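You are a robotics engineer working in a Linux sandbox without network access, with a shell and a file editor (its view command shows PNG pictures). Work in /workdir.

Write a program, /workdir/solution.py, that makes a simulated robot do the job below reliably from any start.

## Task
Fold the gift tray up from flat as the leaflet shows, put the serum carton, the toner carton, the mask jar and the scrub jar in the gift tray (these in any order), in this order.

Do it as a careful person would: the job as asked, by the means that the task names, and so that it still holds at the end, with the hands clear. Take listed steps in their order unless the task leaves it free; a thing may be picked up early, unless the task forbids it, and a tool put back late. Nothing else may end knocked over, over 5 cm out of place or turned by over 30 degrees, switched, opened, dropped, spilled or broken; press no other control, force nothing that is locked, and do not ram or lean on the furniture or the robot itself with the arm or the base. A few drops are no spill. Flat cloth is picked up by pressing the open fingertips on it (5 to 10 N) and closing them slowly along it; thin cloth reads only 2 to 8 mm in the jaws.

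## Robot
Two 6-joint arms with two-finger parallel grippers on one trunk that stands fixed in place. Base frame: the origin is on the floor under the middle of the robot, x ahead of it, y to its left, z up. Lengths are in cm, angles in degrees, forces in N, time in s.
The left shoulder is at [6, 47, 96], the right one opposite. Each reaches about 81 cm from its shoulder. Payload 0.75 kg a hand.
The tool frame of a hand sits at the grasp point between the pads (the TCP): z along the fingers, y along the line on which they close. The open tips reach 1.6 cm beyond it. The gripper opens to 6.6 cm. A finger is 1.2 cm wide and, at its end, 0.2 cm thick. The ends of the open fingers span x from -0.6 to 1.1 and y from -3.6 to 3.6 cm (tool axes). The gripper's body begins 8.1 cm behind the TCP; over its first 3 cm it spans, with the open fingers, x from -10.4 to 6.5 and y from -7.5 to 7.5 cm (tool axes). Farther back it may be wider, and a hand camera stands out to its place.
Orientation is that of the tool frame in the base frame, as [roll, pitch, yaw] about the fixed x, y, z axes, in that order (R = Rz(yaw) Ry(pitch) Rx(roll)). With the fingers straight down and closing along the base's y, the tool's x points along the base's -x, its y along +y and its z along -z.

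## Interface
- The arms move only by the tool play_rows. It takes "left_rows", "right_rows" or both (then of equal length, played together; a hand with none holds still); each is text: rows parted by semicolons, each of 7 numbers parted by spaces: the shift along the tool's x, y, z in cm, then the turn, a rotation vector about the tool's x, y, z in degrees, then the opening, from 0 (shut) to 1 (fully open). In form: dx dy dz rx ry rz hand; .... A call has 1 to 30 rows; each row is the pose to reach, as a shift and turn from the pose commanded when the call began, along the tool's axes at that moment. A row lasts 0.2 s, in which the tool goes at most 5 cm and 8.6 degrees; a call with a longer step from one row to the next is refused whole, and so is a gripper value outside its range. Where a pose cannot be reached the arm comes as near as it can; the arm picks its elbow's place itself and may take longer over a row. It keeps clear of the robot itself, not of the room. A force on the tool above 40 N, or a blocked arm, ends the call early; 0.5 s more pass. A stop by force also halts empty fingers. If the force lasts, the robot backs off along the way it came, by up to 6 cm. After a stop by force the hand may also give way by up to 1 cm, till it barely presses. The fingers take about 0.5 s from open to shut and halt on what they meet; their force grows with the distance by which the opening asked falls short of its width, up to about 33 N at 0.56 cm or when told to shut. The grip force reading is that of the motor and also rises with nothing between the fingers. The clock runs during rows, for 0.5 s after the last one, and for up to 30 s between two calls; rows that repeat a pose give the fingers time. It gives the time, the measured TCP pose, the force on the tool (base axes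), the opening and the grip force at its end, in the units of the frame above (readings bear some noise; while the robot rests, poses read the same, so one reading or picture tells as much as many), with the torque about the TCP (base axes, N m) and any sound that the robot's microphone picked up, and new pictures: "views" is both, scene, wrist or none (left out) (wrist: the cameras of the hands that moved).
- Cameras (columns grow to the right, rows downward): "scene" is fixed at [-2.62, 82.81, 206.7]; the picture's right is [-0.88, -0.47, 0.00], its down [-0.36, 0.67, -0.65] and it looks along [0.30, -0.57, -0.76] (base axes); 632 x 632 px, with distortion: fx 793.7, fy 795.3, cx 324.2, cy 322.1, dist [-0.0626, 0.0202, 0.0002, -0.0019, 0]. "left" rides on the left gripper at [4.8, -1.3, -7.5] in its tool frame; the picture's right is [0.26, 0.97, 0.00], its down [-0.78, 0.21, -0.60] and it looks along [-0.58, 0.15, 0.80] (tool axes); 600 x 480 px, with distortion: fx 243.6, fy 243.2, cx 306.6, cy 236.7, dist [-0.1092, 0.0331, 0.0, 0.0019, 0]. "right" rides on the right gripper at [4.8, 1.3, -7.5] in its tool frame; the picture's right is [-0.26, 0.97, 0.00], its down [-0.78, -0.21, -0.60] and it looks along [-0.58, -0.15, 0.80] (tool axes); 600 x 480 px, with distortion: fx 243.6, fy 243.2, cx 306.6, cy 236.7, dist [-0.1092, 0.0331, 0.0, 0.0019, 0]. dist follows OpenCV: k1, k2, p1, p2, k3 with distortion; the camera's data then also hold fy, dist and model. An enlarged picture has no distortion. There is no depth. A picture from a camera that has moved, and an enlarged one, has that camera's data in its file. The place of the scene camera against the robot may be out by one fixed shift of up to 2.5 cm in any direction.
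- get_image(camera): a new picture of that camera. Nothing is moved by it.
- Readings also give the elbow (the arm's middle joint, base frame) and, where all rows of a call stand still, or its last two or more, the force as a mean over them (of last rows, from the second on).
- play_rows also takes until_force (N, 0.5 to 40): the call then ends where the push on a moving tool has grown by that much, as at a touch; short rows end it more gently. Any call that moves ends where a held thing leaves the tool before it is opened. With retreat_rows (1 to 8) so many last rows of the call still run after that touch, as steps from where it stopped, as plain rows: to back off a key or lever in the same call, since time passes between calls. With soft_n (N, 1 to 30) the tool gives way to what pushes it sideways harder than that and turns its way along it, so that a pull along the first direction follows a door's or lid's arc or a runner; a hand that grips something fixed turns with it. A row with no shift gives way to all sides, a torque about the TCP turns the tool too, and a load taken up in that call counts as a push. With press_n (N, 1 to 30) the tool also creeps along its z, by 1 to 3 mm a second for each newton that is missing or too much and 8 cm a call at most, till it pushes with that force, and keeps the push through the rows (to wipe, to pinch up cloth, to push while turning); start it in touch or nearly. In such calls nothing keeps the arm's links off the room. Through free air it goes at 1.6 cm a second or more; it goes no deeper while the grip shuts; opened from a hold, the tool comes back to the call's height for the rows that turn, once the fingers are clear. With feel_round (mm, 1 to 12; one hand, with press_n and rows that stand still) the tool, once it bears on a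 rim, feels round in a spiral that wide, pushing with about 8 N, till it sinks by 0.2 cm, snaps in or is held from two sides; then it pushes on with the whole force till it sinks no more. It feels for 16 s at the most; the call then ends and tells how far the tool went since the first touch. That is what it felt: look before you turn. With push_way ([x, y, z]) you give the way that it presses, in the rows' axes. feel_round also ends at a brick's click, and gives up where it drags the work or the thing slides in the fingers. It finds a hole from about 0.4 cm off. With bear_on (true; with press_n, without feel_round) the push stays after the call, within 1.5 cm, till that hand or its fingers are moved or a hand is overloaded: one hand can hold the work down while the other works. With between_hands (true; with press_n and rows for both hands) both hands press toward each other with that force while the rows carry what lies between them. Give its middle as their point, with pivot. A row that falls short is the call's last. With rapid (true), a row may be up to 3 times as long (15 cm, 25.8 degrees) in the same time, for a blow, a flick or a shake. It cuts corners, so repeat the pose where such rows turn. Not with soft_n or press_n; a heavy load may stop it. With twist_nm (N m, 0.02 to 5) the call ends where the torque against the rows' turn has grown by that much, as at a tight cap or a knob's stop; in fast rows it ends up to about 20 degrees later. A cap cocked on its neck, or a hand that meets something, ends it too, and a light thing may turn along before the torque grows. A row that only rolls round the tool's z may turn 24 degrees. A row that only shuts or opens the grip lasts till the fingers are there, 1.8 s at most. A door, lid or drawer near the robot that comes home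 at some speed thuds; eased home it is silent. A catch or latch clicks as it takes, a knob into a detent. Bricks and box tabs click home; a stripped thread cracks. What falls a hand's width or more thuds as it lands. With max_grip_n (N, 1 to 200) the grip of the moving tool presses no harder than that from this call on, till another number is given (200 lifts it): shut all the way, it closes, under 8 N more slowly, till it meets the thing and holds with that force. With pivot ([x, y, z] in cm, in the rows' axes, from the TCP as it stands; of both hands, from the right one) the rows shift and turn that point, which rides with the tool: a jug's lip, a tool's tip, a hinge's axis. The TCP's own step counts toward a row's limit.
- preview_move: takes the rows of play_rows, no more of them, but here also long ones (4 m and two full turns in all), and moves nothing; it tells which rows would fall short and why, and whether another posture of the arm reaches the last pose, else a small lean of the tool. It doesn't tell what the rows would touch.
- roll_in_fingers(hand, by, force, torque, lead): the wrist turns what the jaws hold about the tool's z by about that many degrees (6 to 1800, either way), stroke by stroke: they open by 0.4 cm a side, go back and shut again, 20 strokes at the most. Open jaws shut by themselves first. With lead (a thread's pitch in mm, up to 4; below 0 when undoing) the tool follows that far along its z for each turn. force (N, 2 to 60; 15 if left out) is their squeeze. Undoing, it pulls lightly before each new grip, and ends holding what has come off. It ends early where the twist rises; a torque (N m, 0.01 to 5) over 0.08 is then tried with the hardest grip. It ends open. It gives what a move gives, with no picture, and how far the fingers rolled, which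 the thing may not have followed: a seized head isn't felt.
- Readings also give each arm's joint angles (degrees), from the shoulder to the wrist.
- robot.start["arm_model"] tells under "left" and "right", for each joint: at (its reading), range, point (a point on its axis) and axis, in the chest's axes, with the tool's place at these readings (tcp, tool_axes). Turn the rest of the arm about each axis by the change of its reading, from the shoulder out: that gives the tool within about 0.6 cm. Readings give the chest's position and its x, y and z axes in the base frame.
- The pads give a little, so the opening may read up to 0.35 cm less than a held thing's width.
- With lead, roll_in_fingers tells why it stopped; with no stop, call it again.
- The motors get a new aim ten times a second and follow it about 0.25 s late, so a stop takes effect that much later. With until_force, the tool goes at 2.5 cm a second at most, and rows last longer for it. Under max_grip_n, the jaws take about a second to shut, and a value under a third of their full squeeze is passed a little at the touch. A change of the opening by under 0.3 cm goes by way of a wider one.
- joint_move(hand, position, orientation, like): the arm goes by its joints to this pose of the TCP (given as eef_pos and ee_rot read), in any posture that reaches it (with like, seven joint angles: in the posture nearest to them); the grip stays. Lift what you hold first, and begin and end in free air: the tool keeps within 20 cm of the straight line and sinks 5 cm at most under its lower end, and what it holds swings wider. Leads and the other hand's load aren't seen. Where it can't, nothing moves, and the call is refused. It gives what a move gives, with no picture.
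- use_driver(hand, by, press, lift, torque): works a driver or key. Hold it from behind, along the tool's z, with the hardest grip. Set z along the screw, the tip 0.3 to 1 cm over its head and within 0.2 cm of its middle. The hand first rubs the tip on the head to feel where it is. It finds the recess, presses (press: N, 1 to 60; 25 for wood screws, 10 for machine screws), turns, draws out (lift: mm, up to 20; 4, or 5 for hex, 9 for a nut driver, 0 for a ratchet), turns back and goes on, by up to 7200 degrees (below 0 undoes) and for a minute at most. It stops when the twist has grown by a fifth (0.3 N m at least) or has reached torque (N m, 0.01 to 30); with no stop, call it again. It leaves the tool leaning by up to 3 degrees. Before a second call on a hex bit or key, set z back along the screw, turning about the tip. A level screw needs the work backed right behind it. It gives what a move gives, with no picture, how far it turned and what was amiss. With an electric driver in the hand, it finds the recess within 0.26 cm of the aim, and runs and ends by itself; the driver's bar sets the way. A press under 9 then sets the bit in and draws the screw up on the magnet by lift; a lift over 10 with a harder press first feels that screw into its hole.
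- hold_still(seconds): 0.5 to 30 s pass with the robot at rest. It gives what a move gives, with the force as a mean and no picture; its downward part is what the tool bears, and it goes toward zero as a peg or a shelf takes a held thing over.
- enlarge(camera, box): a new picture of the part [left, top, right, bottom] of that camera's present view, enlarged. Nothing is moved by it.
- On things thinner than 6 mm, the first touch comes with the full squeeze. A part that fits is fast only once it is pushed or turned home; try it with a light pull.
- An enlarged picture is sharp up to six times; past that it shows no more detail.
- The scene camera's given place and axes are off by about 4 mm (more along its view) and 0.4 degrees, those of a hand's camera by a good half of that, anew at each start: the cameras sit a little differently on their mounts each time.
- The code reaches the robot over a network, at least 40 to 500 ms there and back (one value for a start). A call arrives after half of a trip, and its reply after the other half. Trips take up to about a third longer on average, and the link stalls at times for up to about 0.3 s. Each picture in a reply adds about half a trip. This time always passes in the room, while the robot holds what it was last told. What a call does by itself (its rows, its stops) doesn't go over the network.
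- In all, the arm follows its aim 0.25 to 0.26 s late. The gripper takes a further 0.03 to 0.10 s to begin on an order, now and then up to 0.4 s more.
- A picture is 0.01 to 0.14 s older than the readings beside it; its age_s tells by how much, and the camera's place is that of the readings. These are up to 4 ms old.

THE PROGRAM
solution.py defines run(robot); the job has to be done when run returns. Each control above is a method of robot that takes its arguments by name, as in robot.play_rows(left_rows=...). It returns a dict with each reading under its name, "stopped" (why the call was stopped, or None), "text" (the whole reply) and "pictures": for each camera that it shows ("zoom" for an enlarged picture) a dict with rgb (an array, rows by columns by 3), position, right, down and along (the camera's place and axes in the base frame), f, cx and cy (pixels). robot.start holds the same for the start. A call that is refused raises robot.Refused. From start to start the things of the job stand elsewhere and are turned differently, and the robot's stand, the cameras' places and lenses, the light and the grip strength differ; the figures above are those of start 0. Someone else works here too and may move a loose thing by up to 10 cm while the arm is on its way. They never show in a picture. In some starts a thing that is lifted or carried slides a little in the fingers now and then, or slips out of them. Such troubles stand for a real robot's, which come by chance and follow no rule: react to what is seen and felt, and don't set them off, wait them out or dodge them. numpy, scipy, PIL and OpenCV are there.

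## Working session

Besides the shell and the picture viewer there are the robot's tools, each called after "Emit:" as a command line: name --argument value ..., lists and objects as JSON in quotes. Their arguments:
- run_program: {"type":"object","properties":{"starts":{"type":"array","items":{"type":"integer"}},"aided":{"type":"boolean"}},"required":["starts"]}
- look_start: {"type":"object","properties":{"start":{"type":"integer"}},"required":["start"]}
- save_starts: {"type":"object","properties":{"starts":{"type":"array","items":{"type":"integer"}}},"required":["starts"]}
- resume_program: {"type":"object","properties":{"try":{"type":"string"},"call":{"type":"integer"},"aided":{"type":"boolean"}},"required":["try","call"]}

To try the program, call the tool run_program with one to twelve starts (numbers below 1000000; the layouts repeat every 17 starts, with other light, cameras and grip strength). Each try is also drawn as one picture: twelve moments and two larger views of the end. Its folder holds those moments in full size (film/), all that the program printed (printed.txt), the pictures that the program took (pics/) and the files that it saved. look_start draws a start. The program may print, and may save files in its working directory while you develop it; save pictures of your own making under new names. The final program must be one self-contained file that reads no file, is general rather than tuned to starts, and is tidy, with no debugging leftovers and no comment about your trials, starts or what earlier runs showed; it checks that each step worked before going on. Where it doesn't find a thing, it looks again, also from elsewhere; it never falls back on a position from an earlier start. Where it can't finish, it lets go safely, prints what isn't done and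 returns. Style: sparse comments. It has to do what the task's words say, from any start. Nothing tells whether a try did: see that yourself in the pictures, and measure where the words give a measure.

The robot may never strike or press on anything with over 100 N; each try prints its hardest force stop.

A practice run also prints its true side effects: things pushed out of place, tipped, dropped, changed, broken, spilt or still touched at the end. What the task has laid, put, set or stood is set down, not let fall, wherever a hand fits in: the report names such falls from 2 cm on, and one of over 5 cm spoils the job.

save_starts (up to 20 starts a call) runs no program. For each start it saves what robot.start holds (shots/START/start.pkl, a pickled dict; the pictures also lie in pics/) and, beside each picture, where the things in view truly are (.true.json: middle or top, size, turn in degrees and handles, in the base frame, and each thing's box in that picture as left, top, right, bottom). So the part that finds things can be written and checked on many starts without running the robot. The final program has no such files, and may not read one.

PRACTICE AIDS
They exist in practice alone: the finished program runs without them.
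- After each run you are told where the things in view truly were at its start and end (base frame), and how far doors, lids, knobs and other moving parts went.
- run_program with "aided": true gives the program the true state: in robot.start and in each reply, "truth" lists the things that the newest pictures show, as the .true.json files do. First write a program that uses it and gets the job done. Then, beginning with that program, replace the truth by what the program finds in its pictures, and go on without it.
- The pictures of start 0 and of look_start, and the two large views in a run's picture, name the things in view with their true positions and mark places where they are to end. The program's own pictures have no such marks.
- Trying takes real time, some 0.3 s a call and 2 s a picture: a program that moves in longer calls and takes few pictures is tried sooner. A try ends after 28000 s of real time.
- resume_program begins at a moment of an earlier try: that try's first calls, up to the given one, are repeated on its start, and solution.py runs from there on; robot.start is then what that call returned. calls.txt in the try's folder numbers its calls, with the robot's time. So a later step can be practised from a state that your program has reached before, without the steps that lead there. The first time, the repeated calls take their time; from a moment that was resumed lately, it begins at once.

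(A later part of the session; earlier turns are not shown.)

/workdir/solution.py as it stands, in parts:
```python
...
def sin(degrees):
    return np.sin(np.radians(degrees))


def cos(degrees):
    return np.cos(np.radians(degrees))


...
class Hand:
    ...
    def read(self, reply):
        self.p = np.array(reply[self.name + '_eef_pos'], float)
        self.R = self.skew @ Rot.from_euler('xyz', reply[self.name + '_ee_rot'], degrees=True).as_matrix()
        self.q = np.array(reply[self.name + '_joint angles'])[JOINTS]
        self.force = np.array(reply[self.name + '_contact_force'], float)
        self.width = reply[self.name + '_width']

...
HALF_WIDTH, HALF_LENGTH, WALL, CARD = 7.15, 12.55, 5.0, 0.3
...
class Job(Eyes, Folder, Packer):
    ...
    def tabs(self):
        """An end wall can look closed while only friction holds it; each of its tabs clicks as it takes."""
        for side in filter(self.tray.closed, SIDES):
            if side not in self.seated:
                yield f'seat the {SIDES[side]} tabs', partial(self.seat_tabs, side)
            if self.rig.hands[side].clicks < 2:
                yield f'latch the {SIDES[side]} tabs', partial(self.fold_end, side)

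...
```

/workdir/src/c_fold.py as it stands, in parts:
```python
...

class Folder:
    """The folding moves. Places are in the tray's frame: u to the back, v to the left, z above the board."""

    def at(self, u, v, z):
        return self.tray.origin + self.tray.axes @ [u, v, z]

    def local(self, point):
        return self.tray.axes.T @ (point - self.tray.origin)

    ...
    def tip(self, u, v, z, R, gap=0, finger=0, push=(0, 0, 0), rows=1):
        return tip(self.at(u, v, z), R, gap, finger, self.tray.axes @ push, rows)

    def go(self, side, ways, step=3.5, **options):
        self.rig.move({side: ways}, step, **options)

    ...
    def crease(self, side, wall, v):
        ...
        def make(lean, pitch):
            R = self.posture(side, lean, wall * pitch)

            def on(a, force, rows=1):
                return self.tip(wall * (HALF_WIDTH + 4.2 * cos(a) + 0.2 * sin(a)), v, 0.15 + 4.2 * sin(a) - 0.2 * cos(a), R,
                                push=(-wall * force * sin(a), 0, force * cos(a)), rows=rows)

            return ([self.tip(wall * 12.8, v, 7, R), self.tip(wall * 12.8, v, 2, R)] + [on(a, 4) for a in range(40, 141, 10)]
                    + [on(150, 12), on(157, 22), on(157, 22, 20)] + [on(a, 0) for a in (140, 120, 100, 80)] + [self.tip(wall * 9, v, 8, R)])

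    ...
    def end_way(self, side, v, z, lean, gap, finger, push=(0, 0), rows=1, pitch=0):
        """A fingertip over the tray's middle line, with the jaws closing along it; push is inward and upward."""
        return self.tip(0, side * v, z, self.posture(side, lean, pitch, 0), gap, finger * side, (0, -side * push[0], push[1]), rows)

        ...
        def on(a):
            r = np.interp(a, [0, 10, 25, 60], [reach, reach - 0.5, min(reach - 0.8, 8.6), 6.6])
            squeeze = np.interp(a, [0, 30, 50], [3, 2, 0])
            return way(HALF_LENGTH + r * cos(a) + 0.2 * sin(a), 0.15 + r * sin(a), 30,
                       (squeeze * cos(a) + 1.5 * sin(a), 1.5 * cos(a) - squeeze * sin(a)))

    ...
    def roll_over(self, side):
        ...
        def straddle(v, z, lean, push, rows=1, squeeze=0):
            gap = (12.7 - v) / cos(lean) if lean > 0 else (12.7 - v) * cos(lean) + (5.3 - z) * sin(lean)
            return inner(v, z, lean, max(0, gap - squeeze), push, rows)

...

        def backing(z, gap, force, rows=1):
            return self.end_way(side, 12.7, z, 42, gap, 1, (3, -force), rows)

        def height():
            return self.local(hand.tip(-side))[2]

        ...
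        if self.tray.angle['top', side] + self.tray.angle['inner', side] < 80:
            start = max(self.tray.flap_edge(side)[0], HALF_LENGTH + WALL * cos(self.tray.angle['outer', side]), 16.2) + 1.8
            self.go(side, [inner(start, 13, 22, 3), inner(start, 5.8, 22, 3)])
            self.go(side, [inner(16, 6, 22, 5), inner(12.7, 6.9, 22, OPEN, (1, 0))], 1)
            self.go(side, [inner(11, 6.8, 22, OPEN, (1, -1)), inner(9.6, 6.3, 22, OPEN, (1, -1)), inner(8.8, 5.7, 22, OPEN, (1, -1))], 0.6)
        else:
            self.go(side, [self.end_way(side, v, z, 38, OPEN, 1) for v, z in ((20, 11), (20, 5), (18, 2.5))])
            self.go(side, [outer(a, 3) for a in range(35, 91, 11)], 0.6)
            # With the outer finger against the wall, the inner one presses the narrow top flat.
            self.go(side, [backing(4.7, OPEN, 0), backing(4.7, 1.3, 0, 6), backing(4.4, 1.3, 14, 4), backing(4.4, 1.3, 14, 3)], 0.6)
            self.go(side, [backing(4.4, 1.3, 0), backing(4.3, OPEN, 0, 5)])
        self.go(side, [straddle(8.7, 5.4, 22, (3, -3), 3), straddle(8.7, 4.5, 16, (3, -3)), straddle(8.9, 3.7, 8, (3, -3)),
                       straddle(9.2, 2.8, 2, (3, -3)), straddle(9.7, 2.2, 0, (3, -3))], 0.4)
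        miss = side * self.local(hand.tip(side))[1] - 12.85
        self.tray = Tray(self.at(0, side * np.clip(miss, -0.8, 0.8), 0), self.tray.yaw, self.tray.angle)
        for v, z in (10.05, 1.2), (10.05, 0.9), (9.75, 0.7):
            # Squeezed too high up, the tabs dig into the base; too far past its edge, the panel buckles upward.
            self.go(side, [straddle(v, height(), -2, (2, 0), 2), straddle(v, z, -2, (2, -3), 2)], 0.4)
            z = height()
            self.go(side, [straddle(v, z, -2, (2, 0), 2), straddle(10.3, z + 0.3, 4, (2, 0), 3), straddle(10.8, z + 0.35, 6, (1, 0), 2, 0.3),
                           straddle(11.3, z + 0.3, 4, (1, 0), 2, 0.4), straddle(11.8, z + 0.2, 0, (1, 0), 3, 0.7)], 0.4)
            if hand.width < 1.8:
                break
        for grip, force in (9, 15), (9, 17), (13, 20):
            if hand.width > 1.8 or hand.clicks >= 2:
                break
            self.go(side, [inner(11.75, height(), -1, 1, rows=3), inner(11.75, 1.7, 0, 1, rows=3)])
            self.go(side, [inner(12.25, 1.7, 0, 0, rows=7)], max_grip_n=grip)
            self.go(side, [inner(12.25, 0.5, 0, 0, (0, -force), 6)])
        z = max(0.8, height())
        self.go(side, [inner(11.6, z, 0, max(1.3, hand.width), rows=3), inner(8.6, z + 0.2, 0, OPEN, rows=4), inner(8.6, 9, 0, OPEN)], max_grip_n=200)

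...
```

```bash
cd /workdir; cat src/d_pack.py src/f_job.py; cat dev/dbg.py; cat dev/r3.py; cat mkres; cat lg
```

```text
# ---------------------------------------------------------------- moving the goods

CARRY, HOVER = 7.0, 4.5


class Grip:
    """A hand's posture at a thing. Pitch is about the closing line and stays the same while the thing is held."""

    def __init__(self, centre, azimuth, pitch, roll):
        self.centre, self.azimuth, self.pitch, self.roll = centre, azimuth, pitch, roll
        self.rise = max(0.55, 0.2 + abs(roll) / 22)

    def way(self, height, gap, rows=1):
        frame = Rz(self.azimuth) @ Rx(self.roll)
        p = self.centre + frame @ UP * (self.rise + min(height, HOVER)) + UP * max(0, height - HOVER)
        return Way(p, frame @ Ry(self.pitch) @ DOWN, gap, rows=rows)


class Packer:
    def obstacles(self, but):
        things = [thing for thing in self.goods if thing.name != but.name and thing.centre is not None]
        return things + (self.tray.walls() if self.tray.angle['wall', FRONT] > 45 else [])

    def room(self, ways, things=None):
        """How near the hand comes to anything at the waypoints."""
        things = self.goods if things is None else things
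        points = np.vstack([hand_points(way.p, way.R, way.gap) for way in ways])
        low = min((way.p + BODY @ way.R.T)[:, 2].min() for way in ways) - self.tray.origin[2] - 1
        points = points[points[:, 2] < self.tray.origin[2] + 8]
        return min([thing.distance(points).min() for thing in things if thing.centre is not None and len(points)] + [3, low])

    def best_grip(self, side, thing, centre, azimuths, pitch, rolls, gap):
        """The most upright grip at this place that the hand reaches with room to spare, and its cost."""
        hand, best, things = self.rig.hands[side], (np.inf, None), self.obstacles(thing)
        for roll in rolls:
            for azimuth, cost in azimuths:
                cost += abs(roll) / 4
                grip = Grip(centre, azimuth, pitch, roll)
                ways = [grip.way(height, gap) for height in (CARRY + 2, HOVER, 2, 0)]
                if cost >= best[0] or not hand.arm.spans(ways[0]) or not hand.arm.spans(ways[-1]):
                    continue
                cost += 12 * max(0, 0.9 - self.room(ways, things))
                if cost < best[0] and hand.reaches([ways[0], ways[-1]]):
                    best = cost, grip
        return best

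    def plan_transfer(self, thing, places):
        """The hand and its grips to take a thing to the cheapest of the places, given as (centre, yaw, cost)."""
        best = np.inf, None
        turns = range(0, 360, 20) if thing.round else (0, 180)
        for side in SIDES:
            for pitch in (0, -10, 10, -20, 20, -28, 28, -35, 35, -42, 42):
                cost = abs(pitch) / 12
                if cost >= best[0]:
                    continue
                more, pick = self.best_grip(side, thing, thing.centre, [(thing.yaw + a, abs(sin((thing.yaw + a) / 2))) for a in turns],
                                            pitch, [0] if thing.round else [0, -7, 7, -14, 14, -21, 21, -28, 28], OPEN)
                for centre, yaw, extra in places:
                    if cost + more + extra >= best[0]:
                        continue
                    last, put = self.best_grip(side, thing, centre, [(yaw + a, abs(sin((yaw + a - pick.azimuth) / 2))) for a in turns],
                                               pitch, [0, -6, 6, -12, 12], thing.size[1] + 1)
                    if cost + more + extra + last < best[0]:
                        best = cost + more + extra + last, (side, pick, put)
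        return best

    def route(self, side, way):
        """Waypoints to a pose by even turns of the joints, without sinking on the way."""
        hand = self.rig.hands[side]
        q, z, ways = hand.solve(way.p, way.R), hand.pose(hand.goal)[0][2], []
        parts = int(np.abs(q - hand.goal).max() / 20) + 1
        for f in np.arange(1, parts + 1) / parts:
            p, R = hand.pose(hand.goal + (q - hand.goal) * f)
            ways.append(Way([*p[:2], max(p[2], z + (way.p[2] - z) * f)], R, way.gap))
        return ways

    def travel(self, side, way, **options):
        self.go(side, self.route(side, way), 3, **options)

    def stand_by(self, side):
        self.travel(side, Way([36, side * 38, self.tray.origin[2] + 22], Rz(-side * 45) @ DOWN, OPEN))

    def approach(self, thing, places):
        """Brings a hand over a thing, following it if it has been moved; returns the hand and its two grips."""
        for _ in range(4):
            plan = self.plan_transfer(thing, places)[1]
            if not plan:
                raise Trouble(f'there is no way to move the {thing.name}')
            side, pick, put = plan
            was = thing.moved(thing.centre, thing.yaw)
            self.stand_by(-side)
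            self.travel(side, pick.way(CARRY + 2, OPEN))
            self.go(side, [pick.way(HOVER, OPEN)])
            self.inspect(side, thing)
            swing = 0 if thing.round else (thing.yaw - was.yaw + 90) % 180 - 90
            if np.linalg.norm(thing.centre - was.centre) < 2 and abs(swing) < 12:
                pick.centre, pick.azimuth, put.rise = thing.centre, pick.azimuth + swing, pick.rise
                return side, pick, put
            self.go(side, [pick.way(CARRY + 2, OPEN)])
        raise Trouble(f'the {thing.name} keeps moving')

    def set_down(self, side, grip):
        hand = self.rig.hands[side]
        self.travel(side, grip.way(CARRY, 0), carrying=True)
        self.go(side, [grip.way(HOVER, 0), grip.way(3, 0)], 1.2, carrying=True)
        if hand.force[2] > 15:
            raise Trouble('something lies where the load is to go')
        self.go(side, [grip.way(-0.2, 0)], 0.6, carrying=True)
        gap = hand.width + 1.1
        self.go(side, [grip.way(-0.2, gap), grip.way(-0.2, gap, 3), grip.way(HOVER, gap), grip.way(CARRY + 2, gap)], 1.5)

    def transfer(self, thing, places):
        """Takes a thing to one of the places and sets it down there, or else back where it was."""
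        thing.seen = False
        side, pick, put = self.approach(thing, places)
        hand, thing.seen = self.rig.hands[side], False
        self.go(side, [pick.way(HOVER - 0.5, OPEN), pick.way(0, OPEN)], 1.2)
        self.go(side, [pick.way(0, 0, 5), pick.way(0, 0, 2)])
        if not -0.6 < hand.width - thing.size[1] < 0.9:
            self.go(side, [pick.way(0, OPEN, 3)])
            raise Trouble(f'the {thing.name} is not in the jaws')
        try:
            self.go(side, [pick.way(HOVER, 0), pick.way(CARRY, 0)], 1.5, carrying=True)
            self.set_down(side, put)
        except Trouble:
            if hand.laden():
                self.let_go(side, CARRY + 1)
                self.set_down(side, pick)
            raise
        thing.centre, thing.yaw = put.centre, put.azimuth

    def in_the_way(self, thing, pull, margin=0):
        """Whether a thing lies where the card or the fingers will go, the blank being drawn forward by pull."""
        u, v, _ = np.array([self.local(p) for p in thing.outline()]).T
        zones = ((-16, 17, 13), (-14, 14.5, 20.5), (-8.5, 10, 25.5), (-4.5, 6.5, 29))
        if pull:
            zones = [(front - pull, back - pull, half) for front, back, half in zones] + [(-12.5, 12.5, 19), (-8, 11, 25)]
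        return any(((u > front - margin) & (u < back + margin) & (abs(v) < half + margin)).any() for front, back, half in zones)

    def free_places(self, thing, step):
        """The thing at places on the board that have space round them, and that space."""
        others = self.obstacles(thing)
        for u, v, yaw in grid(np.arange(-14, 16.1, step), np.arange(-33, 33.1, step), (0,) if thing.round else (0, 45, 90, 135)):
            centre = self.board.centre + Rz(self.board.yaw) @ [u, v, (BOARD[2] + thing.size[2]) / 2]
            there = thing.moved(centre, self.board.yaw + yaw)
            space = min([5] + [other.distance(there.outline()).min() for other in others])
            if space > 2.5 and centre[0] > 29 and not self.tray.holds(there):
                yield there, space

    def park(self, thing, pull):
        """Moves a thing to a place that the folding leaves alone."""
        places = [(there.centre, there.yaw, np.linalg.norm(there.centre - thing.centre) / 12 + max(0, there.centre[0] - 52) / 4 + 5 - space)
                  for there, space in self.free_places(thing, 1.5)
                  if abs(self.local(there.centre)[1]) > 15 and not self.in_the_way(there, pull, 1.2)]
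        self.transfer(thing, sorted(places, key=lambda place: place[2])[:12])

    def relay(self, thing, places):
        """Sets a thing down between the arms, where a new grip can take it on to one of the places."""
        stops = sorted(self.free_places(thing, 3), key=lambda stop: np.hypot(*stop[0].centre[:2] - (35, 0)) - 2 * stop[1])[:40]
        stops = [(there.centre, there.yaw, self.plan_transfer(there, places)[0]) for there, _ in stops]
        self.transfer(thing, [stop for stop in stops if stop[2] < np.inf])

    def pack(self, thing):
        if not thing.seen:
            raise Trouble(f'the {thing.name} is not to be seen')
        spots = [(-2.5, 0), (3.3, 0)] if thing.round else [(0.4, 7.3), (0.4, -7.3)]
        centres = [self.at(u, v, CARD + thing.size[2] / 2) for u, v in spots]
        packed = [other for other in self.goods if other is not thing and self.tray.holds(other)]
        places = [(centre, self.tray.yaw, 0) for centre in centres if all(other.distance(centre[None])[0] > 1 for other in packed)]
        if self.plan_transfer(thing, places)[1]:
            self.transfer(thing, places)
        else:
            self.relay(thing, places)


# ---------------------------------------------------------------- the job

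class Job(Eyes, Folder, Packer):
    def __init__(self, robot):
        self.rig = Rig(robot)
        self.goods = [Thing('serum carton', CARTON), Thing('toner carton', CARTON), Thing('mask jar', JAR), Thing('scrub jar', JAR)]
        self.tray = self.board = self.home = None
        self.colours, self.errors = {}, {}
        self.outcomes, self.seated, self.sprung, self.tries = [], set(), Counter(), Counter()

    def pull_needed(self):
        """A far blank is drawn so far that its edge overhangs the board's, but no farther than its base lies safe."""
        ahead = (Rz(-self.board.yaw) @ (self.board.centre - self.tray.origin))[0]
        pull = min(max(self.tray.origin[0] - 39.7, 6.85 - ahead), 12 - ahead)
        return pull if self.tray.origin[0] > 42.5 and pull > 1.5 else 0

    def chores(self, stuck):
        """What helps the folding along but is not asked for."""
        tray = self.tray
        flat = self.lies_flat(FRONT)
        pull = self.pull_needed() if flat else 0
        for thing in self.goods:
            if thing.seen and not tray.closed(LEFT if self.local(thing.centre)[1] > 0 else RIGHT):
                if self.in_the_way(thing, pull, 0 if flat else -1.5):
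                    yield f'clear the {thing.name} away', partial(self.park, thing, pull)
        if pull:
            yield 'draw the blank near', partial(self.pull, pull)
        if flat or self.home is None:
            self.home = Tray([np.clip(tray.origin[0], 39.5, 42.3), *tray.origin[1:]], 0)
        astray = max(np.linalg.norm(tray.origin - self.home.origin) / 4, abs(tray.yaw) / 10)
        if min(tray.angle[hinge] for hinge in WALLS) > 65 and astray > (0.4 if stuck else 1) and not any(map(tray.holds, self.goods)):
            yield 'slide the tray back', partial(self.drag, self.home)

    def folds(self):
        tray, names = self.tray, {FRONT: 'front', BACK: 'back'}
        for wall in FRONT, BACK:
            if tray.angle['wall', wall] < 65:
                yield f'raise the {names[wall]} wall', partial(self.fold_wall, wall)
        for _, side, wall in EARS:
            if tray.angle['ear', side, wall] < 68 and tray.angle['outer', side] < 33:
                yield f'fold in the {SIDES[side]} {names[wall]} ear', partial(self.fold_ear, side, wall)
        for side in RIGHT, LEFT:
            if not tray.closed(side):
                yield f'close the {SIDES[side]} end', partial(self.fold_end, side)

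    def tabs(self):
        """An end wall can look closed while only friction holds it; each of its tabs clicks as it takes."""
        for side in filter(self.tray.closed, SIDES):
            if side not in self.seated:
                yield f'seat the {SIDES[side]} tabs', partial(self.seat_tabs, side)
            if self.rig.hands[side].clicks < 2:
                yield f'latch the {SIDES[side]} tabs', partial(self.fold_end, side)

    def loads(self):
        """The jars go in first, side by side in the middle, and the one from the farther side first."""
        def order(thing):
            return not thing.round, thing.centre is None or self.local(thing.centre)[1] * self.tray.origin[1] > 0

        for thing in sorted(self.goods, key=order):
            if not (thing.seen and self.tray.holds(thing)):
                yield f'put the {thing.name} in the tray', partial(self.pack, thing)

    def next_step(self, stuck):
        """The first step that has tries left. Nothing is packed while a fold is missing."""
        needed = list(self.folds())[:1] or list(self.loads())
        steps = [step for step in needed if self.tries[step[0]] < 6]
        first = [step for step in (*self.chores(stuck), *self.tabs()) if self.tries[step[0]] < 3]
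        return (first + steps)[0] if steps else None

    def back_off(self):
        """Lets go of whatever the hands have, setting a load down first, and lifts them clear."""
        for side in sorted(SIDES, key=lambda side: -self.rig.hands[side].p[2]):
            hand = self.rig.hands[side]
            for nearer in 0, 2, -2:
                try:
                    p, R = hand.pose(hand.goal)
                    while hand.laden() and hand.force[2] < 10 and p[2] > self.tray.origin[2] + 1:
                        p = p - 0.8 * UP
                        self.go(side, [Way(p, R, 0)])
                    gap, inward = min(OPEN, hand.width + 1.2), hand.arm.point[1] - p
                    above = p + nearer * inward / np.linalg.norm(inward) + max(0, self.tray.origin[2] + 13 - p[2]) * UP
                    self.go(side, [Way(p, R, gap, rows=3), Way(above, R, gap)], 1.5, max_grip_n=200)
                    break
                except Trouble as trouble:
                    print(trouble)

    def work(self):
        self.find_blank()
        stuck, failures = False, 0
        while failures < 25:
            try:
                self.survey(self.look())
                step = self.next_step(stuck)
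                if step is None:
                    return
                self.tries[step[0]] += 1
                step[1]()
                stuck = False
            except Trouble as trouble:
                print(trouble)
                stuck, failures = True, failures + 1
                self.back_off()


def run(robot):
    job = Job(robot)
    try:
        job.work()
    except (Trouble, GiveUp) as trouble:
        print(trouble)
        job.back_off()
    left = [name for name, _ in (*job.folds(), *job.tabs(), *job.loads())]
    print('Not done: ' + '; '.join(left) if left else 'The tray is folded and packed.')

# ======== development wrapper
import pickle,sys,builtins,traceback
np.set_printoptions(precision=1, suppress=True, linewidth=200)
def log(*a):
    with open('log.txt','a') as f: builtins.print(*a,file=f)
def print(*a):
    log('!!',*a); builtins.print(*[str(x)[:110] for x in a])
KEYS={'front wall':('wall',-1),'back wall':('wall',1)}
for s,n in SIDES.items():
    KEYS.update({n+' front ear':('ear',s,-1),n+' back ear':('ear',s,1),n+' outer wall':('outer',s),n+' wall top':('top',s),n+' inner wall':('inner',s)})
SHORT={k:''.join(w[0] for w in n.split()) for n,k in KEYS.items()}
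_Rig=Rig
class Rig(_Rig):
    def __init__(S,robot):
        _Rig.__init__(S,robot); S.truth={}; S.n=0; S.t=0; S.pics=[]
    def call(S,control,**a):
        r=_Rig.call(S,control,**a); S.n+=1; S.t=r.get('time',S.t)
        for t in r.get('truth') or []: S.truth[t['name']]=t
        for l in r['text'].split('\n'):
            if not re.match(r'(time|left|right|chest|stops so far|taken|[0-9.]+ times|$)',l) or 'short' in l or 'reach' in l: log('   >>',l[:200])
        return r
    def ang(S):
        if 'gift tray' not in S.truth: return ''
        T=S.truth['gift tray']
        return ' '.join(f"{''.join(w[0] for w in n.split()[2:])}={t['now']:.0f}" for n,t in sorted(S.truth.items()) if abs(t.get('now',0))>1.5)+f" T{T['centre'][0]},{T['centre'][1]},{T['yaw']+90:.0f}"
    def move(S,ways,step=3.5,**o):
        f=sys._getframe(1)
        while f.f_code.co_name in('go','travel'): f=f.f_back
        try: return _Rig.move(S,ways,step,**o)
        finally:
            if f.f_code.co_name not in ('look_from','stand_by'):
              for s in ways:
                H=S.hands[s]
                log(f'[{S.n}] {f.f_code.co_name} {H.name[0]} {S.job.local(H.tip(-1))}{S.job.local(H.tip(1)) if H.width>0.3 else ""} w{H.width:.2f} e{H.p-H.arm.pose(H.goal)[0]} o{H.offset[2]:.1f} F{H.force.round()} q5={H.q[4]:.0f}',S.ang())
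_View=View
class View(_View):
    def __init__(S,picture,*a):
        _View.__init__(S,picture,*a); S.args=({**picture,'rgb':cv2.imencode('.png',picture['rgb'])[1]},*a)
_follow=follow_tray; _locate=locate; K=[0]
def dump(views,**k):
    K[0]+=1; pickle.dump(dict(views=[(v.args,v.error) for v in views],**k),open(f'v{K[0]:03d}.pkl','wb')); return K[0]
def follow_tray(views,tray,outcomes,held=False):
    t,w=_follow(views,tray,outcomes,held)
    k=dump(views,was=tray.vector(),outcomes=outcomes,held=held,tray=t.vector(),truth=JOB.rig.truth)
    log(f'LOOK v{k} t={JOB.rig.t:.0f} {t.vector()[:4]} w={w:.3f}',' '.join(f'{SHORT[h]}={t.angle[h]:.0f}' for h in HINGES if abs(t.angle[h])>3),'|',JOB.rig.ang())
    return t,w
def locate(views,thing,centres,yaws,level):
    f,sc=_locate(views,thing,centres,yaws,level); t=JOB.rig.truth.get(thing.name)
    k=dump(views,name=thing.name,size=thing.size,found=(f.centre,f.yaw),centres=centres) if len(views)==1 or sc<0.5 else ''
    log(f'SPOT v{k} {thing.name} n={len(views)} {f.centre} {f.yaw:.0f} s={sc:.2f}',(t['centre'],t['yaw']) if t else '')
    return f,sc
_Job=Job
class Job(_Job):
    def __init__(S,robot):
        global JOB
        _Job.__init__(S,robot); S.rig.job=JOB=S
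    def calibrate(S):
        ok=_Job.calibrate(S); log('CAL',ok,S.tray.vector()[:4],*S.errors.values(),S.rig.ang()); return ok
    def next_step(S,stuck):
        s=_Job.next_step(S,stuck)
        if s: log('STEP',s[0],S.tries[s[0]]+1)
        return s
    def work(S):
        try: _Job.work(S)
        except (Trouble,GiveUp): raise
        except Exception: log(traceback.format_exc()); builtins.print(traceback.format_exc()[-400:])
        builtins.print('retried:',{k:v for k,v in S.tries.items() if v>1+('end' in k or 'front wall' in k)})
def run(robot):
    job=resumed(robot); T=job.rig.truth; side=RIGHT if job.tray.angle['outer',RIGHT]<78 else LEFT; h=job.rig.hands[side]
    w=job.tip(0, side * 19, 16, job.posture(side, 15, 0, 0), OPEN)
    job.rig.jump(side,w); job.go(side,[w])
    job.let_go(-side,6); g=job.rig.hands[-side]; job.rig.jump(-side,Way(*g.pose(g.goal),0)); job.hold(-side, 0, -side * 5, 20, spin=0, height=3)
    if job.tray.angle['outer',side]<30:
        job.raise_flap(side); job.peek(side)
    job.roll_over(side)
    print(h.clicks,job.rig.ang())
#!/usr/bin/env python3
# mkres CODEFILE RUN:CALL ... : builds solution.py that resumes with the state logged before that call
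import sys,re,glob,pickle,subprocess
import numpy as np
S={}
for a in sys.argv[2:]:
    r,c=a.split(':'); c=int(c)
    t=float(open(f'/workdir/runs/{r}/calls.txt').read().split('\n')[c-1].split()[1])
    off={'l':0,'r':0}; v=None
    for l in open(f'/workdir/runs/{r}/log.txt'):
        m=re.match(r'\[(\d+)\] \w+ ([lr]) .* o(-?[\d.]+) F',l)
        if m and int(m[1])>c: break
        if m: off[m[2]]=float(m[3])
        m=re.match(r'LOOK v(\d+) t=(\d+)',l)
        if m and int(m[2])<=t+1:
            v=int(m[1]); d=pickle.load(open(f'/workdir/runs/{r}/v{v:03d}.pkl','rb'))
            if len(d['views'])==3: full=d
    S[t]=dict(tray=d['tray'].round(2).tolist(),off={1:off['l'],-1:off['r']},errors={k:np.round(w[0][3],3).tolist() for k,w in zip((0,1,-1),full['views'])},
              colours={k:(np.round(w[0][1][0],3).tolist(),float(w[0][1][1])) for k,w in zip((0,1,-1),full['views'])})
open('/tmp/state.py','w').write(f'''
STATES={S!r}
def resumed(robot):
    job=Job(robot); s=STATES[min(STATES,key=lambda t:abs(t-robot.start['time']))]
    job.tray=Tray.of(np.array(s['tray'])); job.errors={{k:np.array(e) for k,e in s['errors'].items()}}
    job.colours={{k:(np.array(c[0]),c[1]) for k,c in s['colours'].items()}}
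    for side,h in job.rig.hands.items():
        h.offset[2]=s['off'][side]; h.skew=rotation(job.errors[side][:3]); h.read(robot.start)
    for t in robot.start.get('truth') or []: job.rig.truth[t['name']]=t
    log('RESUMED',job.tray.vector()[:4],job.rig.ang())
    return job
''')
subprocess.run(['/workdir/mk3','dev/dbg.py','/tmp/state.py',sys.argv[1]])
#!/bin/bash
# lg RUN PATTERN
grep -E "${2:-.}" $(ls /workdir/runs/$1/log.txt | head -1) | sed -e 's/ q5=[0-9]*//' -e 's/\. \+/ /g' -e 's/\[ \+/[/g' -e 's/  */ /g' -e 's/ [lr][bf]e=-[34][0-9]//g' -e 's/ [lr][bf]e=\(8[4-9]\|9[0-5]\)//g' -e 's/ [bf]w=\(8[89]\|9[0-8]\)//g' | cut -c1-${W:-190}
```

```bash
cd /workdir; cat src/e_see.py
```

```text
# ---------------------------------------------------------------- seeing

# Tints are log R/G and log B/G, counted from those of the blue board; the third number is a tolerance.
PINK = np.array([0.48, -0.12])
COLOURS = {'board': (0, 0, 0.1), 'serum carton': (-0.11, -0.38, 0.13), 'toner carton': (0.3, 0.08, 0.11),
           'mask jar': (0.19, -0.22, 0.06), 'scrub jar': (0.31, -0.85, 0.3)}
SPREAD = np.array([3, 3, 0.02, 6] + [{'wall': 10, 'ear': 10, 'outer': 12, 'top': 4, 'inner': 6}[hinge[0]] for hinge in HINGES])


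def tints(rgb):
    image = cv2.GaussianBlur(rgb.astype(np.float32), (0, 0), 1) + 4
    return np.log(image[..., ::2] / image[..., 1:2]), image.mean(axis=2)


def board_colour(rgb):
    """The tint and brightness of the board, found as the partner of the card's tint."""
    tint, light = tints(rgb)
    lit = light > 30
    counts = cv2.GaussianBlur(np.histogram2d(*tint[lit].T, bins=80, range=[(-0.8, 0.8)] * 2)[0], (0, 0), 1.5)
    pairs = counts[:56, 6:] * counts[24:, :-6]
    guess = 0.02 * np.add(np.unravel_index(pairs.argmax(), pairs.shape), (0, 6)) - 0.79
    board = lit & (np.linalg.norm(tint - guess, axis=2) < 0.1)
    return np.median(tint[board], axis=0), np.median(light[board])


def pick(image, pixels, outside=0):
    x, y = np.moveaxis(np.round(np.clip(pixels, -9, 9999)).astype(int), -1, 0)
    inside = (x >= 0) & (y >= 0) & (x < image.shape[1]) & (y < image.shape[0])
    return np.where(inside, image[y * inside, x * inside], outside)


def border(mask, beside, count=350):
    """Pixels on the border between a mask and what lies beside it, with their outward normals."""
    soft = cv2.GaussianBlur(mask.astype(np.float32), (0, 0), 2)
    y, x = np.nonzero(mask & ~cv2.erode(mask.astype(np.uint8), np.ones((3, 3))).astype(bool))
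    normals = -np.c_[cv2.Sobel(soft, -1, 1, 0)[y, x], cv2.Sobel(soft, -1, 0, 1)[y, x]]
    normals /= np.linalg.norm(normals, axis=1, keepdims=True) + 1e-6
    pixels = np.c_[x, y] + 0.4 * normals
    good = np.nonzero(pick(beside, pixels + 4 * normals, False) & pick(beside, pixels + 6 * normals, False))[0]
    good = good[::len(good) // count + 1]
    return pixels[good], normals[good]


class View:
    """A picture and its camera. The camera's error is a turn about the pivot and a shift; slack is how unsure it is."""

    def __init__(self, picture, board, pivot, error, slack):
        self.position, self.pivot = np.array(picture['position']), pivot
        self.axes = np.array([picture['right'], picture['down'], picture['along']])
        self.f = np.array([picture['f'], picture.get('fy', picture['f'])])
        self.middle = np.array([picture['cx'], picture['cy']])
        self.dist = np.array(picture.get('dist', np.zeros(5)))
        self.prior = self.error = np.array(error, float)
        self.slack = np.repeat(slack, 3)
        tint, light = tints(picture['rgb'])
        self.tint, self.light, self.unlike = tint - board[0], light / board[1], {}
        self.rgb = picture['rgb'].astype(np.float32) + 8
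        pink, aside = np.moveaxis(self.tint @ np.array([PINK, PINK[::-1] * [-1, 1]]).T / (PINK @ PINK), -1, 0)
        self.card = (pink > 0.68) & (abs(aside) < 0.32) & (self.light > 0.42)
        self.clear = ((pink < 0.2) & (self.light > 0.42)) | ((pink < 0.55) & (self.light > 0.95))
        self.border = border(self.card, self.clear)
        self.patches = cv2.connectedComponents(self.card.astype(np.uint8))[1]

    def pose(self, error=None):
        error = self.error if error is None else error
        Q = rotation(error[:3])
        return self.pivot + Q @ (self.position - self.pivot) + error[3:], self.axes @ Q.T

    def project(self, points, error=None):
        position, axes = self.pose(error)
        x, y, z = np.moveaxis((points - position) @ axes.T, -1, 0)
        x, y = x / np.maximum(z, 1), y / np.maximum(z, 1)
        k1, k2, p1, p2 = self.dist[:4]
        r = x * x + y * y
        k = 1 + k1 * r + k2 * r * r + 2 * (p1 * y + p2 * x)
        return self.middle + self.f * np.stack([x * k + p2 * r, y * k + p1 * r], axis=-1)

    def off_colour(self, name, points):
        """How far the picture at these points is from a thing's colour, in tolerances; nan where it is too dark to tell."""
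        if name not in self.unlike:
            off = np.linalg.norm(cv2.GaussianBlur(self.tint, (0, 0), 1) - COLOURS[name][:2], axis=2) / COLOURS[name][2]
            self.unlike[name] = np.where(self.light > 0.45, off, np.nan)
        return pick(self.unlike[name], self.project(points), np.nan)

    def paint(self, polygons):
        mask = np.zeros(self.light.shape, np.uint8)
        for polygon in polygons:
            cv2.fillPoly(mask, [np.round(np.clip(polygon, -3000, 3000) * 4).astype(np.int32)], 1, shift=2)
        return mask.astype(bool)


def rim_spots():
    """Spots round the rim of every panel: their panels' numbers and their places on them."""
    rims = []
    for shape in SHAPES:
        edges = zip(shape, np.roll(shape, -1, axis=0))
        rims.append(np.vstack([np.linspace(a, b, int(np.linalg.norm(b - a) / 0.5) + 1, endpoint=False) for a, b in edges]))
    return np.concatenate([[number] * len(rim) for number, rim in enumerate(rims)]), np.vstack(rims)


RIM_PANELS, RIM_SPOTS = rim_spots()
RIM_RINGS = [np.nonzero(RIM_PANELS == number)[0] for number in range(len(SHAPES))]


def outline(view, points):
    """Of the rim's points, those on the card's outline in a view: their numbers, pixels and outward normals."""
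    pixels = view.project(points)
    normals = np.zeros_like(pixels)
    for ring in RIM_RINGS:
        along = np.roll(pixels[ring], -1, axis=0) - pixels[ring]
        across = along[:, ::-1] * [1, -1]
        normals[ring] = across * np.sign((across * pixels[ring]).sum()) / (np.linalg.norm(along, axis=1, keepdims=True) + 1e-6)
    covered = view.paint(pixels[ring] for ring in RIM_RINGS)
    free = np.nonzero(~pick(covered, pixels + 2.5 * normals, True))[0]
    return free, pixels[free], normals[free]


def fit_tray(views, guess, spread, blur=14):
    """Bends and shifts the tray, and corrects the cameras, until its outline lies on the card's in all views."""
    def rim(vector):
        return Tray.of(vector).place(RIM_PANELS, RIM_SPOTS)

    size = len(spread)
    prior = np.concatenate([guess.vector()] + [view.prior for view in views])
    slack = np.concatenate([spread] + [view.slack for view in views])
    state = prior.copy()
    for blur in np.geomspace(blur, 2, 12):
        points = rim(state[:size])
        nudged = [rim(state[:size] + step) for step in 0.05 * np.eye(size)]
        H, g = np.diag(slack ** -2.0), (prior - state) / slack ** 2
        for at, view in zip(range(size, len(state), 6), views):
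            view.error, (seen, seen_normals) = state[at:at + 6].copy(), view.border
            numbers, pixels, normals = outline(view, points)
            if len(numbers) == 0 or len(seen) == 0:
                continue
            distance, nearest = cKDTree(np.c_[pixels, 2 * blur * normals]).query(np.c_[seen, 2 * blur * seen_normals])
            numbers, pixels, normals = numbers[nearest], pixels[nearest], normals[nearest]
            moved = [view.project(other[numbers]) for other in nudged]
            moved += [view.project(points[numbers], view.error + step) for step in 0.05 * np.eye(6)]
            J = np.zeros((len(seen), len(state)))
            J[:, [*range(size), *range(at, at + 6)]] = ((np.array(moved) - pixels) * normals).sum(axis=2).T / 0.05
            miss = ((seen - pixels) * normals).sum(axis=1)
            weight = (distance < 3 * blur + 3) / (1 + (miss / blur) ** 2) ** 2 / (4 + blur) ** 2
            H, g = H + J.T * weight @ J, g + J.T @ (weight * miss)
        state += np.linalg.solve(H, g)
    return Tray.of(state[:size])


def misfit(views, tray):
    """The share of the card's area in the views that the tray's outline gets wrong."""
    points, wrong, total = tray.place(RIM_PANELS, RIM_SPOTS), 1000, 1000
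    inside = tray.origin + grid((-7, 7), (-12, 12), (5,))[[0, 1, 3, 2]] @ tray.axes.T
    for view in views:
        pixels = view.project(points)
        model = view.paint(pixels[ring] for ring in RIM_RINGS)
        stray = view.card & ~model & (np.bincount(view.patches[model], minlength=view.patches.max() + 1) > 200)[view.patches]
        missing = model & view.clear
        if tray.closed(LEFT) and tray.closed(RIGHT):
            missing &= ~view.paint([view.project(inside)])
        wrong += cv2.erode((stray | missing).astype(np.uint8), np.ones((3, 3))).sum()
        total += (model & view.card).sum()
    return wrong / total


def search_tray(views, tray, reach=14, heights=(0,)):
    """The place nearby at which most of the tray, bent as it is, lies on card in the views."""
    spots = tray.place(RIM_PANELS, RIM_SPOTS)[::8] - tray.origin
    origins = tray.origin + grid(*[np.arange(-reach, reach + 1, 1.4)] * 2, heights)
    swings = np.arange(-36, 37, 6)
    scores = np.array([sum(pick(view.card * 1 - view.clear, view.project(origins[:, None] + spots @ Rz(swing).T)).sum(axis=1)
                           for view in views) for swing in swings])
    i, j = np.unravel_index(scores.argmax(), scores.shape)
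    return Tray(origins[j], tray.yaw + swings[i], tray.angle)


def other_shapes():
    """Ways in which one part of the tray may be bent."""
    shapes = [{hinge: angle} for hinge in WALLS for angle in range(0, 91, 15)] + [raised(FRONT), raised(BACK)]
    shapes += [{ear: angle} for ear in EARS for angle in (-40, -20, 0, 25, 90)]
    return shapes + flap_shapes(LEFT) + flap_shapes(RIGHT)


def follow_tray(views, tray, outcomes, held=False):
    """The tray as the views show it, and its misfit, given where it was and how it may have been bent since."""
    def fitted(start):
        found = fit_tray(views, start, SPREAD * np.r_[[0.05 if held else 1] * 4, np.ones(len(HINGES))]).settled()
        return misfit(views, found), found, [view.error for view in views]

    guesses = [tray.bent(angles) for angles in (*outcomes, {})]
    fits = [fitted(guess) for guess in guesses]
    if not held and min(fit[0] for fit in fits) > 0.03:
        fits += [fitted(search_tray(views, guess)) for guess in guesses]
    wrong, tray, errors = fits[np.argmin([fit[0] for fit in fits] + 0.0005 * np.arange(len(fits)))]
    for _ in range(0 if held else 4):
        for view, error in zip(views, errors):
            view.error = error
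        other = min(map(tray.bent, other_shapes()), key=lambda other: misfit(views, other))
        if misfit(views, other) > wrong - 0.004:
            break
        wrong, tray, errors = fitted(other)
    for ear in EARS:
        if not held and tray.angle['wall', ear[2]] > 65 and tray.angle[ear] > 12 and tray.angle['outer', ear[1]] < 33:
            angle, contrast = ear_angle(views, tray, ear)
            if contrast > 0.09:
                tray.angle[ear] = angle
    return tray, wrong


def ear_angle(views, tray, ear):
    """The angle at which the ear's cut edge, with the light and dark dots of its flutes, shows best, and how well."""
    angles, spots = np.arange(-60, 131, 2.5), np.linspace((0.8, 4.73), (4.1, 4.52), 34)
    edges = np.array([tray.bent({ear: angle}).place(1 + HINGES.index(ear), spots) for angle in angles])
    score = 0
    for view in views:
        light = np.log(pick(view.rgb[..., 1], view.project(edges), 1))
        score += np.median(abs(light[:, 3:] - light[:, :-3]), axis=1) / len(views)
    score = np.convolve(score, np.ones(3) / 3, 'same')
    return angles[score.argmax()], score.max()


def match(view, thing, centres, yaw, margins):
    """For each centre, the share of the thing's outline at which its colour ends; a glancing view counts less."""
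    spots, normals = (part @ Rz(yaw).T for part in thing.rim())
    spots, half, shares = centres[:, None] + spots, UP * thing.size[2] / 2, 0
    facing = ((view.pose()[0] - spots) * normals).sum(axis=2) > 0
    for margin in margins:
        ends = []
        for rim in spots + half, spots - half:
            inside, outside = (view.off_colour(thing.name, rim + sign * margin * normals) for sign in (-1, 1))
            ends.append(np.nan_to_num(np.clip(2 * (outside - inside), 0, 1) * np.clip(3 - 2 * inside, 0, 1)))
        shares += np.maximum(ends[0], ends[1] * facing) / len(margins)
    score, sight = shares.mean(axis=1), view.position - centres
    if thing.round:
        # A stripe of the same colour has edges in one direction only.
        score = (score + shares.reshape(-1, 2, 4, 3).mean(axis=(1, 3)).min(axis=1)) / 2
    return score * np.interp(sight[:, 2] / np.linalg.norm(sight, axis=1), [0.45, 0.68], [0.3, 1])


def locate(views, thing, centres, yaws, level):
    """The thing as it best fits the views, starting from these centres, and its score in the best view.
    level gives the height of what a thing stands on."""
    def ranked(centres, yaws, margins):
        scores = np.array([[match(view, thing, centres, yaw, margins) for view in views] for yaw in yaws])
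        total = (scores ** 3).sum(axis=1)
        while total.max() >= 0:
            i, j = np.unravel_index(total.argmax(), total.shape)
            yield total[i, j], thing.moved(centres[j], yaws[i]), scores[i, :, j].max()
            total[:, np.linalg.norm(centres - centres[j], axis=1) < 5] = -1

    def refined(found):
        for step, swing, margins in (0.35, 4, [0.5, 1]), (0.12, 1.5, [0.2, 0.45, 0.8]):
            middle = np.r_[found.centre[:2], level(found) + thing.size[2] / 2]
            offsets = step * np.arange(-3, 4)
            turns = [0] if thing.round else swing * 10 / max(thing.size) * np.arange(-2, 3)
            total, found, score = next(ranked(middle + grid(offsets, offsets, [0]), found.yaw + np.array(turns), margins))
        return total, found, score

    top = centres + UP * thing.size[2] / 2
    centres = centres[np.any([view.off_colour(thing.name, top) < 1.5 for view in views], axis=0) | (thing.name == 'board')]
    if len(centres) == 0:
        return thing, 0
    peaks = islice(ranked(centres, [0] if thing.round else yaws, [1]), 6 if thing.round else 1)
    return max((refined(peak[1]) for peak in peaks), key=lambda fit: fit[0])[1:]


def sharpen(view, thing):
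    """The thing shifted so that the rim of its top also lies on sharp edges, which a gleam on it has not."""
    image = np.log(cv2.GaussianBlur(view.rgb, (0, 0), 1))
    slope = np.hypot(cv2.Sobel(image, -1, 1, 0), cv2.Sobel(image, -1, 0, 1)).max(axis=2)
    edges = cv2.GaussianBlur(np.minimum(slope / 0.35, 1), (0, 0), 1.5)
    top, height = thing.rim()[0] + UP * thing.size[2] / 2, thing.centre[2]
    for step, count, margins in (0.2, 11, [0.3, 0.7]), (0.1, 3, [0.15, 0.3, 0.6]):
        offsets, few = step * np.arange(-count, count + 1), step * np.arange(-4, 5)
        centres = thing.centre + grid(offsets, offsets, few if thing.round else [0])
        yaws = [0] if thing.round else thing.yaw + 15 * few
        scores = np.array([match(view, thing, centres, yaw, margins) - 0.08 * (centres[:, 2] - height) ** 2
                           + 0.7 * pick(edges, view.project(centres[:, None] + top @ Rz(yaw).T)).mean(axis=1) for yaw in yaws])
        i, j = np.unravel_index(scores.argmax(), scores.shape)
        thing = thing.moved(centres[j], yaws[i])
    return np.r_[thing.centre[:2], height], thing.yaw


class Eyes:
    def view(self, camera, around=None, half=28, slack=None):
        """A new picture of a hand's camera, or of the scene camera enlarged round a place."""
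        if camera == SCENE:
            wide = self.rig.robot.start['pictures']['scene']
            x, y, z = np.array([wide['right'], wide['down'], wide['along']]) @ (around - wide['position'])
            size = np.array(wide['rgb'].shape[1::-1]) - 1
            middle = np.clip([wide['cx'] + wide['f'] * x / z, wide['cy'] + wide['f'] * y / z], 0, size)
            box = np.clip([middle - wide['f'] * half / z, middle + wide['f'] * half / z], 0, size)
            picture = self.rig.call('enlarge', camera='scene', box=box.astype(int).ravel().tolist())['pictures']['zoom']
            pivot, slack = np.array(picture['position']), slack or (0.1, 0.15)
        else:
            picture = self.rig.call('get_image', camera=SIDES[camera])['pictures'][SIDES[camera]]
            pivot, slack = self.rig.hands[camera].p, slack or (0.5, 0.15)
        if camera not in self.colours:
            self.colours[camera] = board_colour(picture['rgb'])
        return View(picture, self.colours[camera], pivot, self.errors.get(camera, np.zeros(6)), slack)

    def look_from(self, u=0, v=17, z=20, lean=10, spin=90):
        ways = {side: self.tip(min(u, 50 - self.tray.origin[0]), side * v, z, self.posture(side, lean, 0, spin), OPEN) for side in SIDES}
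        self.rig.move({side: self.route(side, way) for side, way in ways.items()})
        if self.rig.adrift:
            self.rig.adrift = False
            for side, way in ways.items():
                self.rig.jump(side, way)
            self.rig.move({side: [way] for side, way in ways.items()})

    def calibrate(self):
        """Finds the flat blank and, from its outline, how the cameras truly stand; tells whether that worked."""
        self.look_from()
        views = [self.view(SCENE, self.tray.origin, 34, (0.4, 1.3))] + [self.view(side, slack=(3, 0.35)) for side in (LEFT, RIGHT)]
        for view, sag in zip(views, (0, 0.3, 0.3)):
            view.prior = np.r_[0, 0, 0, -sag * UP]
        tray = fit_tray(views, search_tray(views, self.tray, 16, (-3, 0, 3)), np.r_[3, 3, 2, 6, np.full(len(HINGES), 0.1)], 28)
        if misfit(views, tray) > 0.07:
            return False
        self.tray, self.errors = tray, {camera: view.error for camera, view in zip((SCENE, LEFT, RIGHT), views)}
        for side, hand in self.rig.hands.items():
            hand.skew = rotation(self.errors[side][:3])
        return True

    def find_blank(self):
        ahead = np.array(self.rig.robot.start['chest position']) + [44, 0, -21]
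        for shift in (0, 0, 0), (0, 14, 0), (0, -14, 0), (8, 0, 4):
            self.tray, self.colours = Tray(ahead + shift, 0), {}
            if self.calibrate() and self.calibrate():
                return
        raise GiveUp('the blank is not to be seen')

    def look(self):
        """Brings the tray's place and creases up to date; returns the views."""
        for pose in (), (3, 22, 23, 5), (-3, 14, 22, 15):
            self.look_from(*pose)
            views = [self.view(SCENE, self.at(0, 0, 2)), self.view(LEFT), self.view(RIGHT)]
            tray, wrong = follow_tray(views, self.tray, self.outcomes)
            if wrong < 0.09:
                self.tray, self.outcomes = tray, []
                return views
        raise GiveUp('the tray is not to be made out')

    def peek(self, side):
        """Looks at one end flap while the other hand holds the tray."""
        self.go(side, [self.tip(0, side * 19, 16, self.posture(side, 15, 0, 0), OPEN)])
        views = [self.view(SCENE, self.at(0, 0, 2)), self.view(side, slack=(0.8, 0.25))]
        self.tray = follow_tray(views, self.tray, flap_shapes(side)[1:], held=True)[0]

    def level(self, thing):
        """The height of what a thing stands on: the tray's base, the board or the table."""
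        if self.tray.holds(thing):
            return self.tray.origin[2] + CARD
        beside = self.board.distance(thing.outline() * [1, 1, 0] + self.board.centre * UP) > 0
        return self.tray.origin[2] - BOARD[2] * beside.mean()

    def spot(self, views, thing, around, reach, least):
        """Looks for a thing in the views, within reach of a place, and notes where it is."""
        centres = around * [1, 1, 0] + grid(*[np.arange(-r, r + 1) for r in reach], [self.tray.origin[2] + thing.size[2] / 2])
        for place in thing.missed if least < 0.63 and reach[1] > 20 else []:
            centres = centres[np.linalg.norm(centres - place, axis=1) > 8]
        found, score = locate(views, thing, centres, np.arange(0, 180, 15), self.level)
        thing.seen = score > least
        if thing.seen:
            thing.centre, thing.yaw = found.centre, found.yaw

    def survey(self, views):
        """Finds the goods whose places are in doubt, from as many places as it takes."""
        for thing in self.goods:
            if not thing.seen and thing.centre is not None:
                self.spot(views, thing, thing.centre, (3, 3), 0.4)
        poses = (2, 36, 22, 0), (-6, 30, 21, 0, 0), (8, 30, 21, 0, 0), (0, 42, 24, 0, 30), (0, 14, 22, 5, 30)
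        for pose, least in zip(poses, (0.68, 0.65, 0.62, 0.5, 0.38)):
            missing = [thing for thing in self.goods if not thing.seen]
            if not missing:
                break
            self.look_from(*pose)
            views = views + [view for side in SIDES for view in (self.view(SCENE, self.at(2, side * 26, 0)), self.view(side))]
            if self.board is None:
                centres = self.tray.origin + grid(range(-12, 13), range(-12, 13), [-BOARD[2] / 2])
                self.board = locate(views, Thing('board', BOARD), centres, range(-12, 13, 3), lambda _: self.tray.origin[2] - BOARD[2])[0]
            for thing in missing:
                self.spot(views, thing, self.board.centre, (23, 56), least)

    def inspect(self, side, thing):
        """Finds a thing anew from just above it, as the hand's readings count places."""
        view = self.view(side)
        view.error = view.error * [1, 1, 1, 0, 0, 1]
        self.spot([view], thing, thing.centre, (12, 12), 0.56 if thing.round else 0.4)
        if not thing.seen:
            thing.missed, thing.centre = thing.missed + [thing.centre], None
            raise Trouble(f'the {thing.name} is not where it was')
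        thing.centre, thing.yaw = sharpen(view, thing)
```

```bash
cd /workdir; cp -r src /tmp/src_081; python3 - <<'E'
p='src/c_fold.py'; s=open(p).read()
old=s[s.index("            def on(a, force, rows=1):\n                return self.tip(wall * (HALF_WIDTH + 4.2"):s.index("            return ([self.tip(wall * 12.8, v, 7, R)")]
new='''            def on(a, force, rows=1):
                r = np.interp(a, [80, 130], [3.3, 4.2])
                return self.tip(wall * (HALF_WIDTH + r * cos(a) + 0.2 * sin(a)), v, 0.15 + r * sin(a) - 0.2 * cos(a), R,
                                push=(-wall * force * sin(a), 0, force * cos(a)), rows=rows)

'''
s=s.replace(old,new)
s=s.replace("self.tip(wall * 12.8, v, 2, R)] + [on(a, 4) for a in range(40, 141, 10)]","self.tip(wall * 12.8, v, 1.6, R)] + [on(a, 4) for a in range(30, 141, 10)]")
s=s.replace('''        def backing(z, gap, force, rows=1):
            return self.end_way(side, 12.7, z, 42, gap, 1, (3, -force), rows)

''','')
a=s.index("            # With the outer finger against the wall, the inner one presses"); b=s.index("        self.go(side, [straddle(8.7, 5.4, 22")
s=s[:a]+s[b:]
a=s.index("        for v, z in (10.05, 1.2)"); b=s.index("        for grip, force in (9, 15)")
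s=s[:a]+'''        for v, z in DEPTHS:
            # Squeezed too high up, the tabs dig into the base; too far past its edge, the panel buckles upward.
            self.go(side, [straddle(v, height(), -2, (2, 0), 2), straddle(v, z, -2, (2, -3), 2)], 0.4)
            z = height()
            self.go(side, [straddle(v, z, -2, (2, 0), 2), straddle(10.7, z - 0.1, -2, (1, 0), 2, 0.3),
                           straddle(11.3, z - 0.15, -2, (1, 0), 2, 0.4), straddle(11.8, z - 0.15, -2, (1, 0), 3, 0.7)], 0.4)
            for lean in 5, 12:
                # A roll of the shut jaws draws the panel up and frees the tabs.
                if hand.width > 1.8:
                    self.go(side, [self.end_way(side, 12.4, z, lean, 0, 1, (0, -2), 4, pitch)])
            if hand.width < 1.8:
                break
'''+s[b:]
s=s.replace("class Folder:","DEPTHS = (10.05, 1.1), (10.05, 0.9), (9.75, 0.7)\n\n\nclass Folder:")
open(p,'w').write(s)
E
sed -i 's/^def run(robot):/DEPTHS=(10.05,1.8),(10.05,0.9)\ndef run(robot):/' dev/r3.py; ./mkres dev/r3.py 071_start102:242; grep -n "DEPTHS" solution.py; ls runs | tail -5
```

```text
423:DEPTHS = (10.05, 1.1), (10.05, 0.9), (9.75, 0.7)
723:        for v, z in DEPTHS:
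1582:DEPTHS=(10.05,1.8),(10.05,0.9)
080_start102
081_start130
081_start131
081_start132
tmp
```

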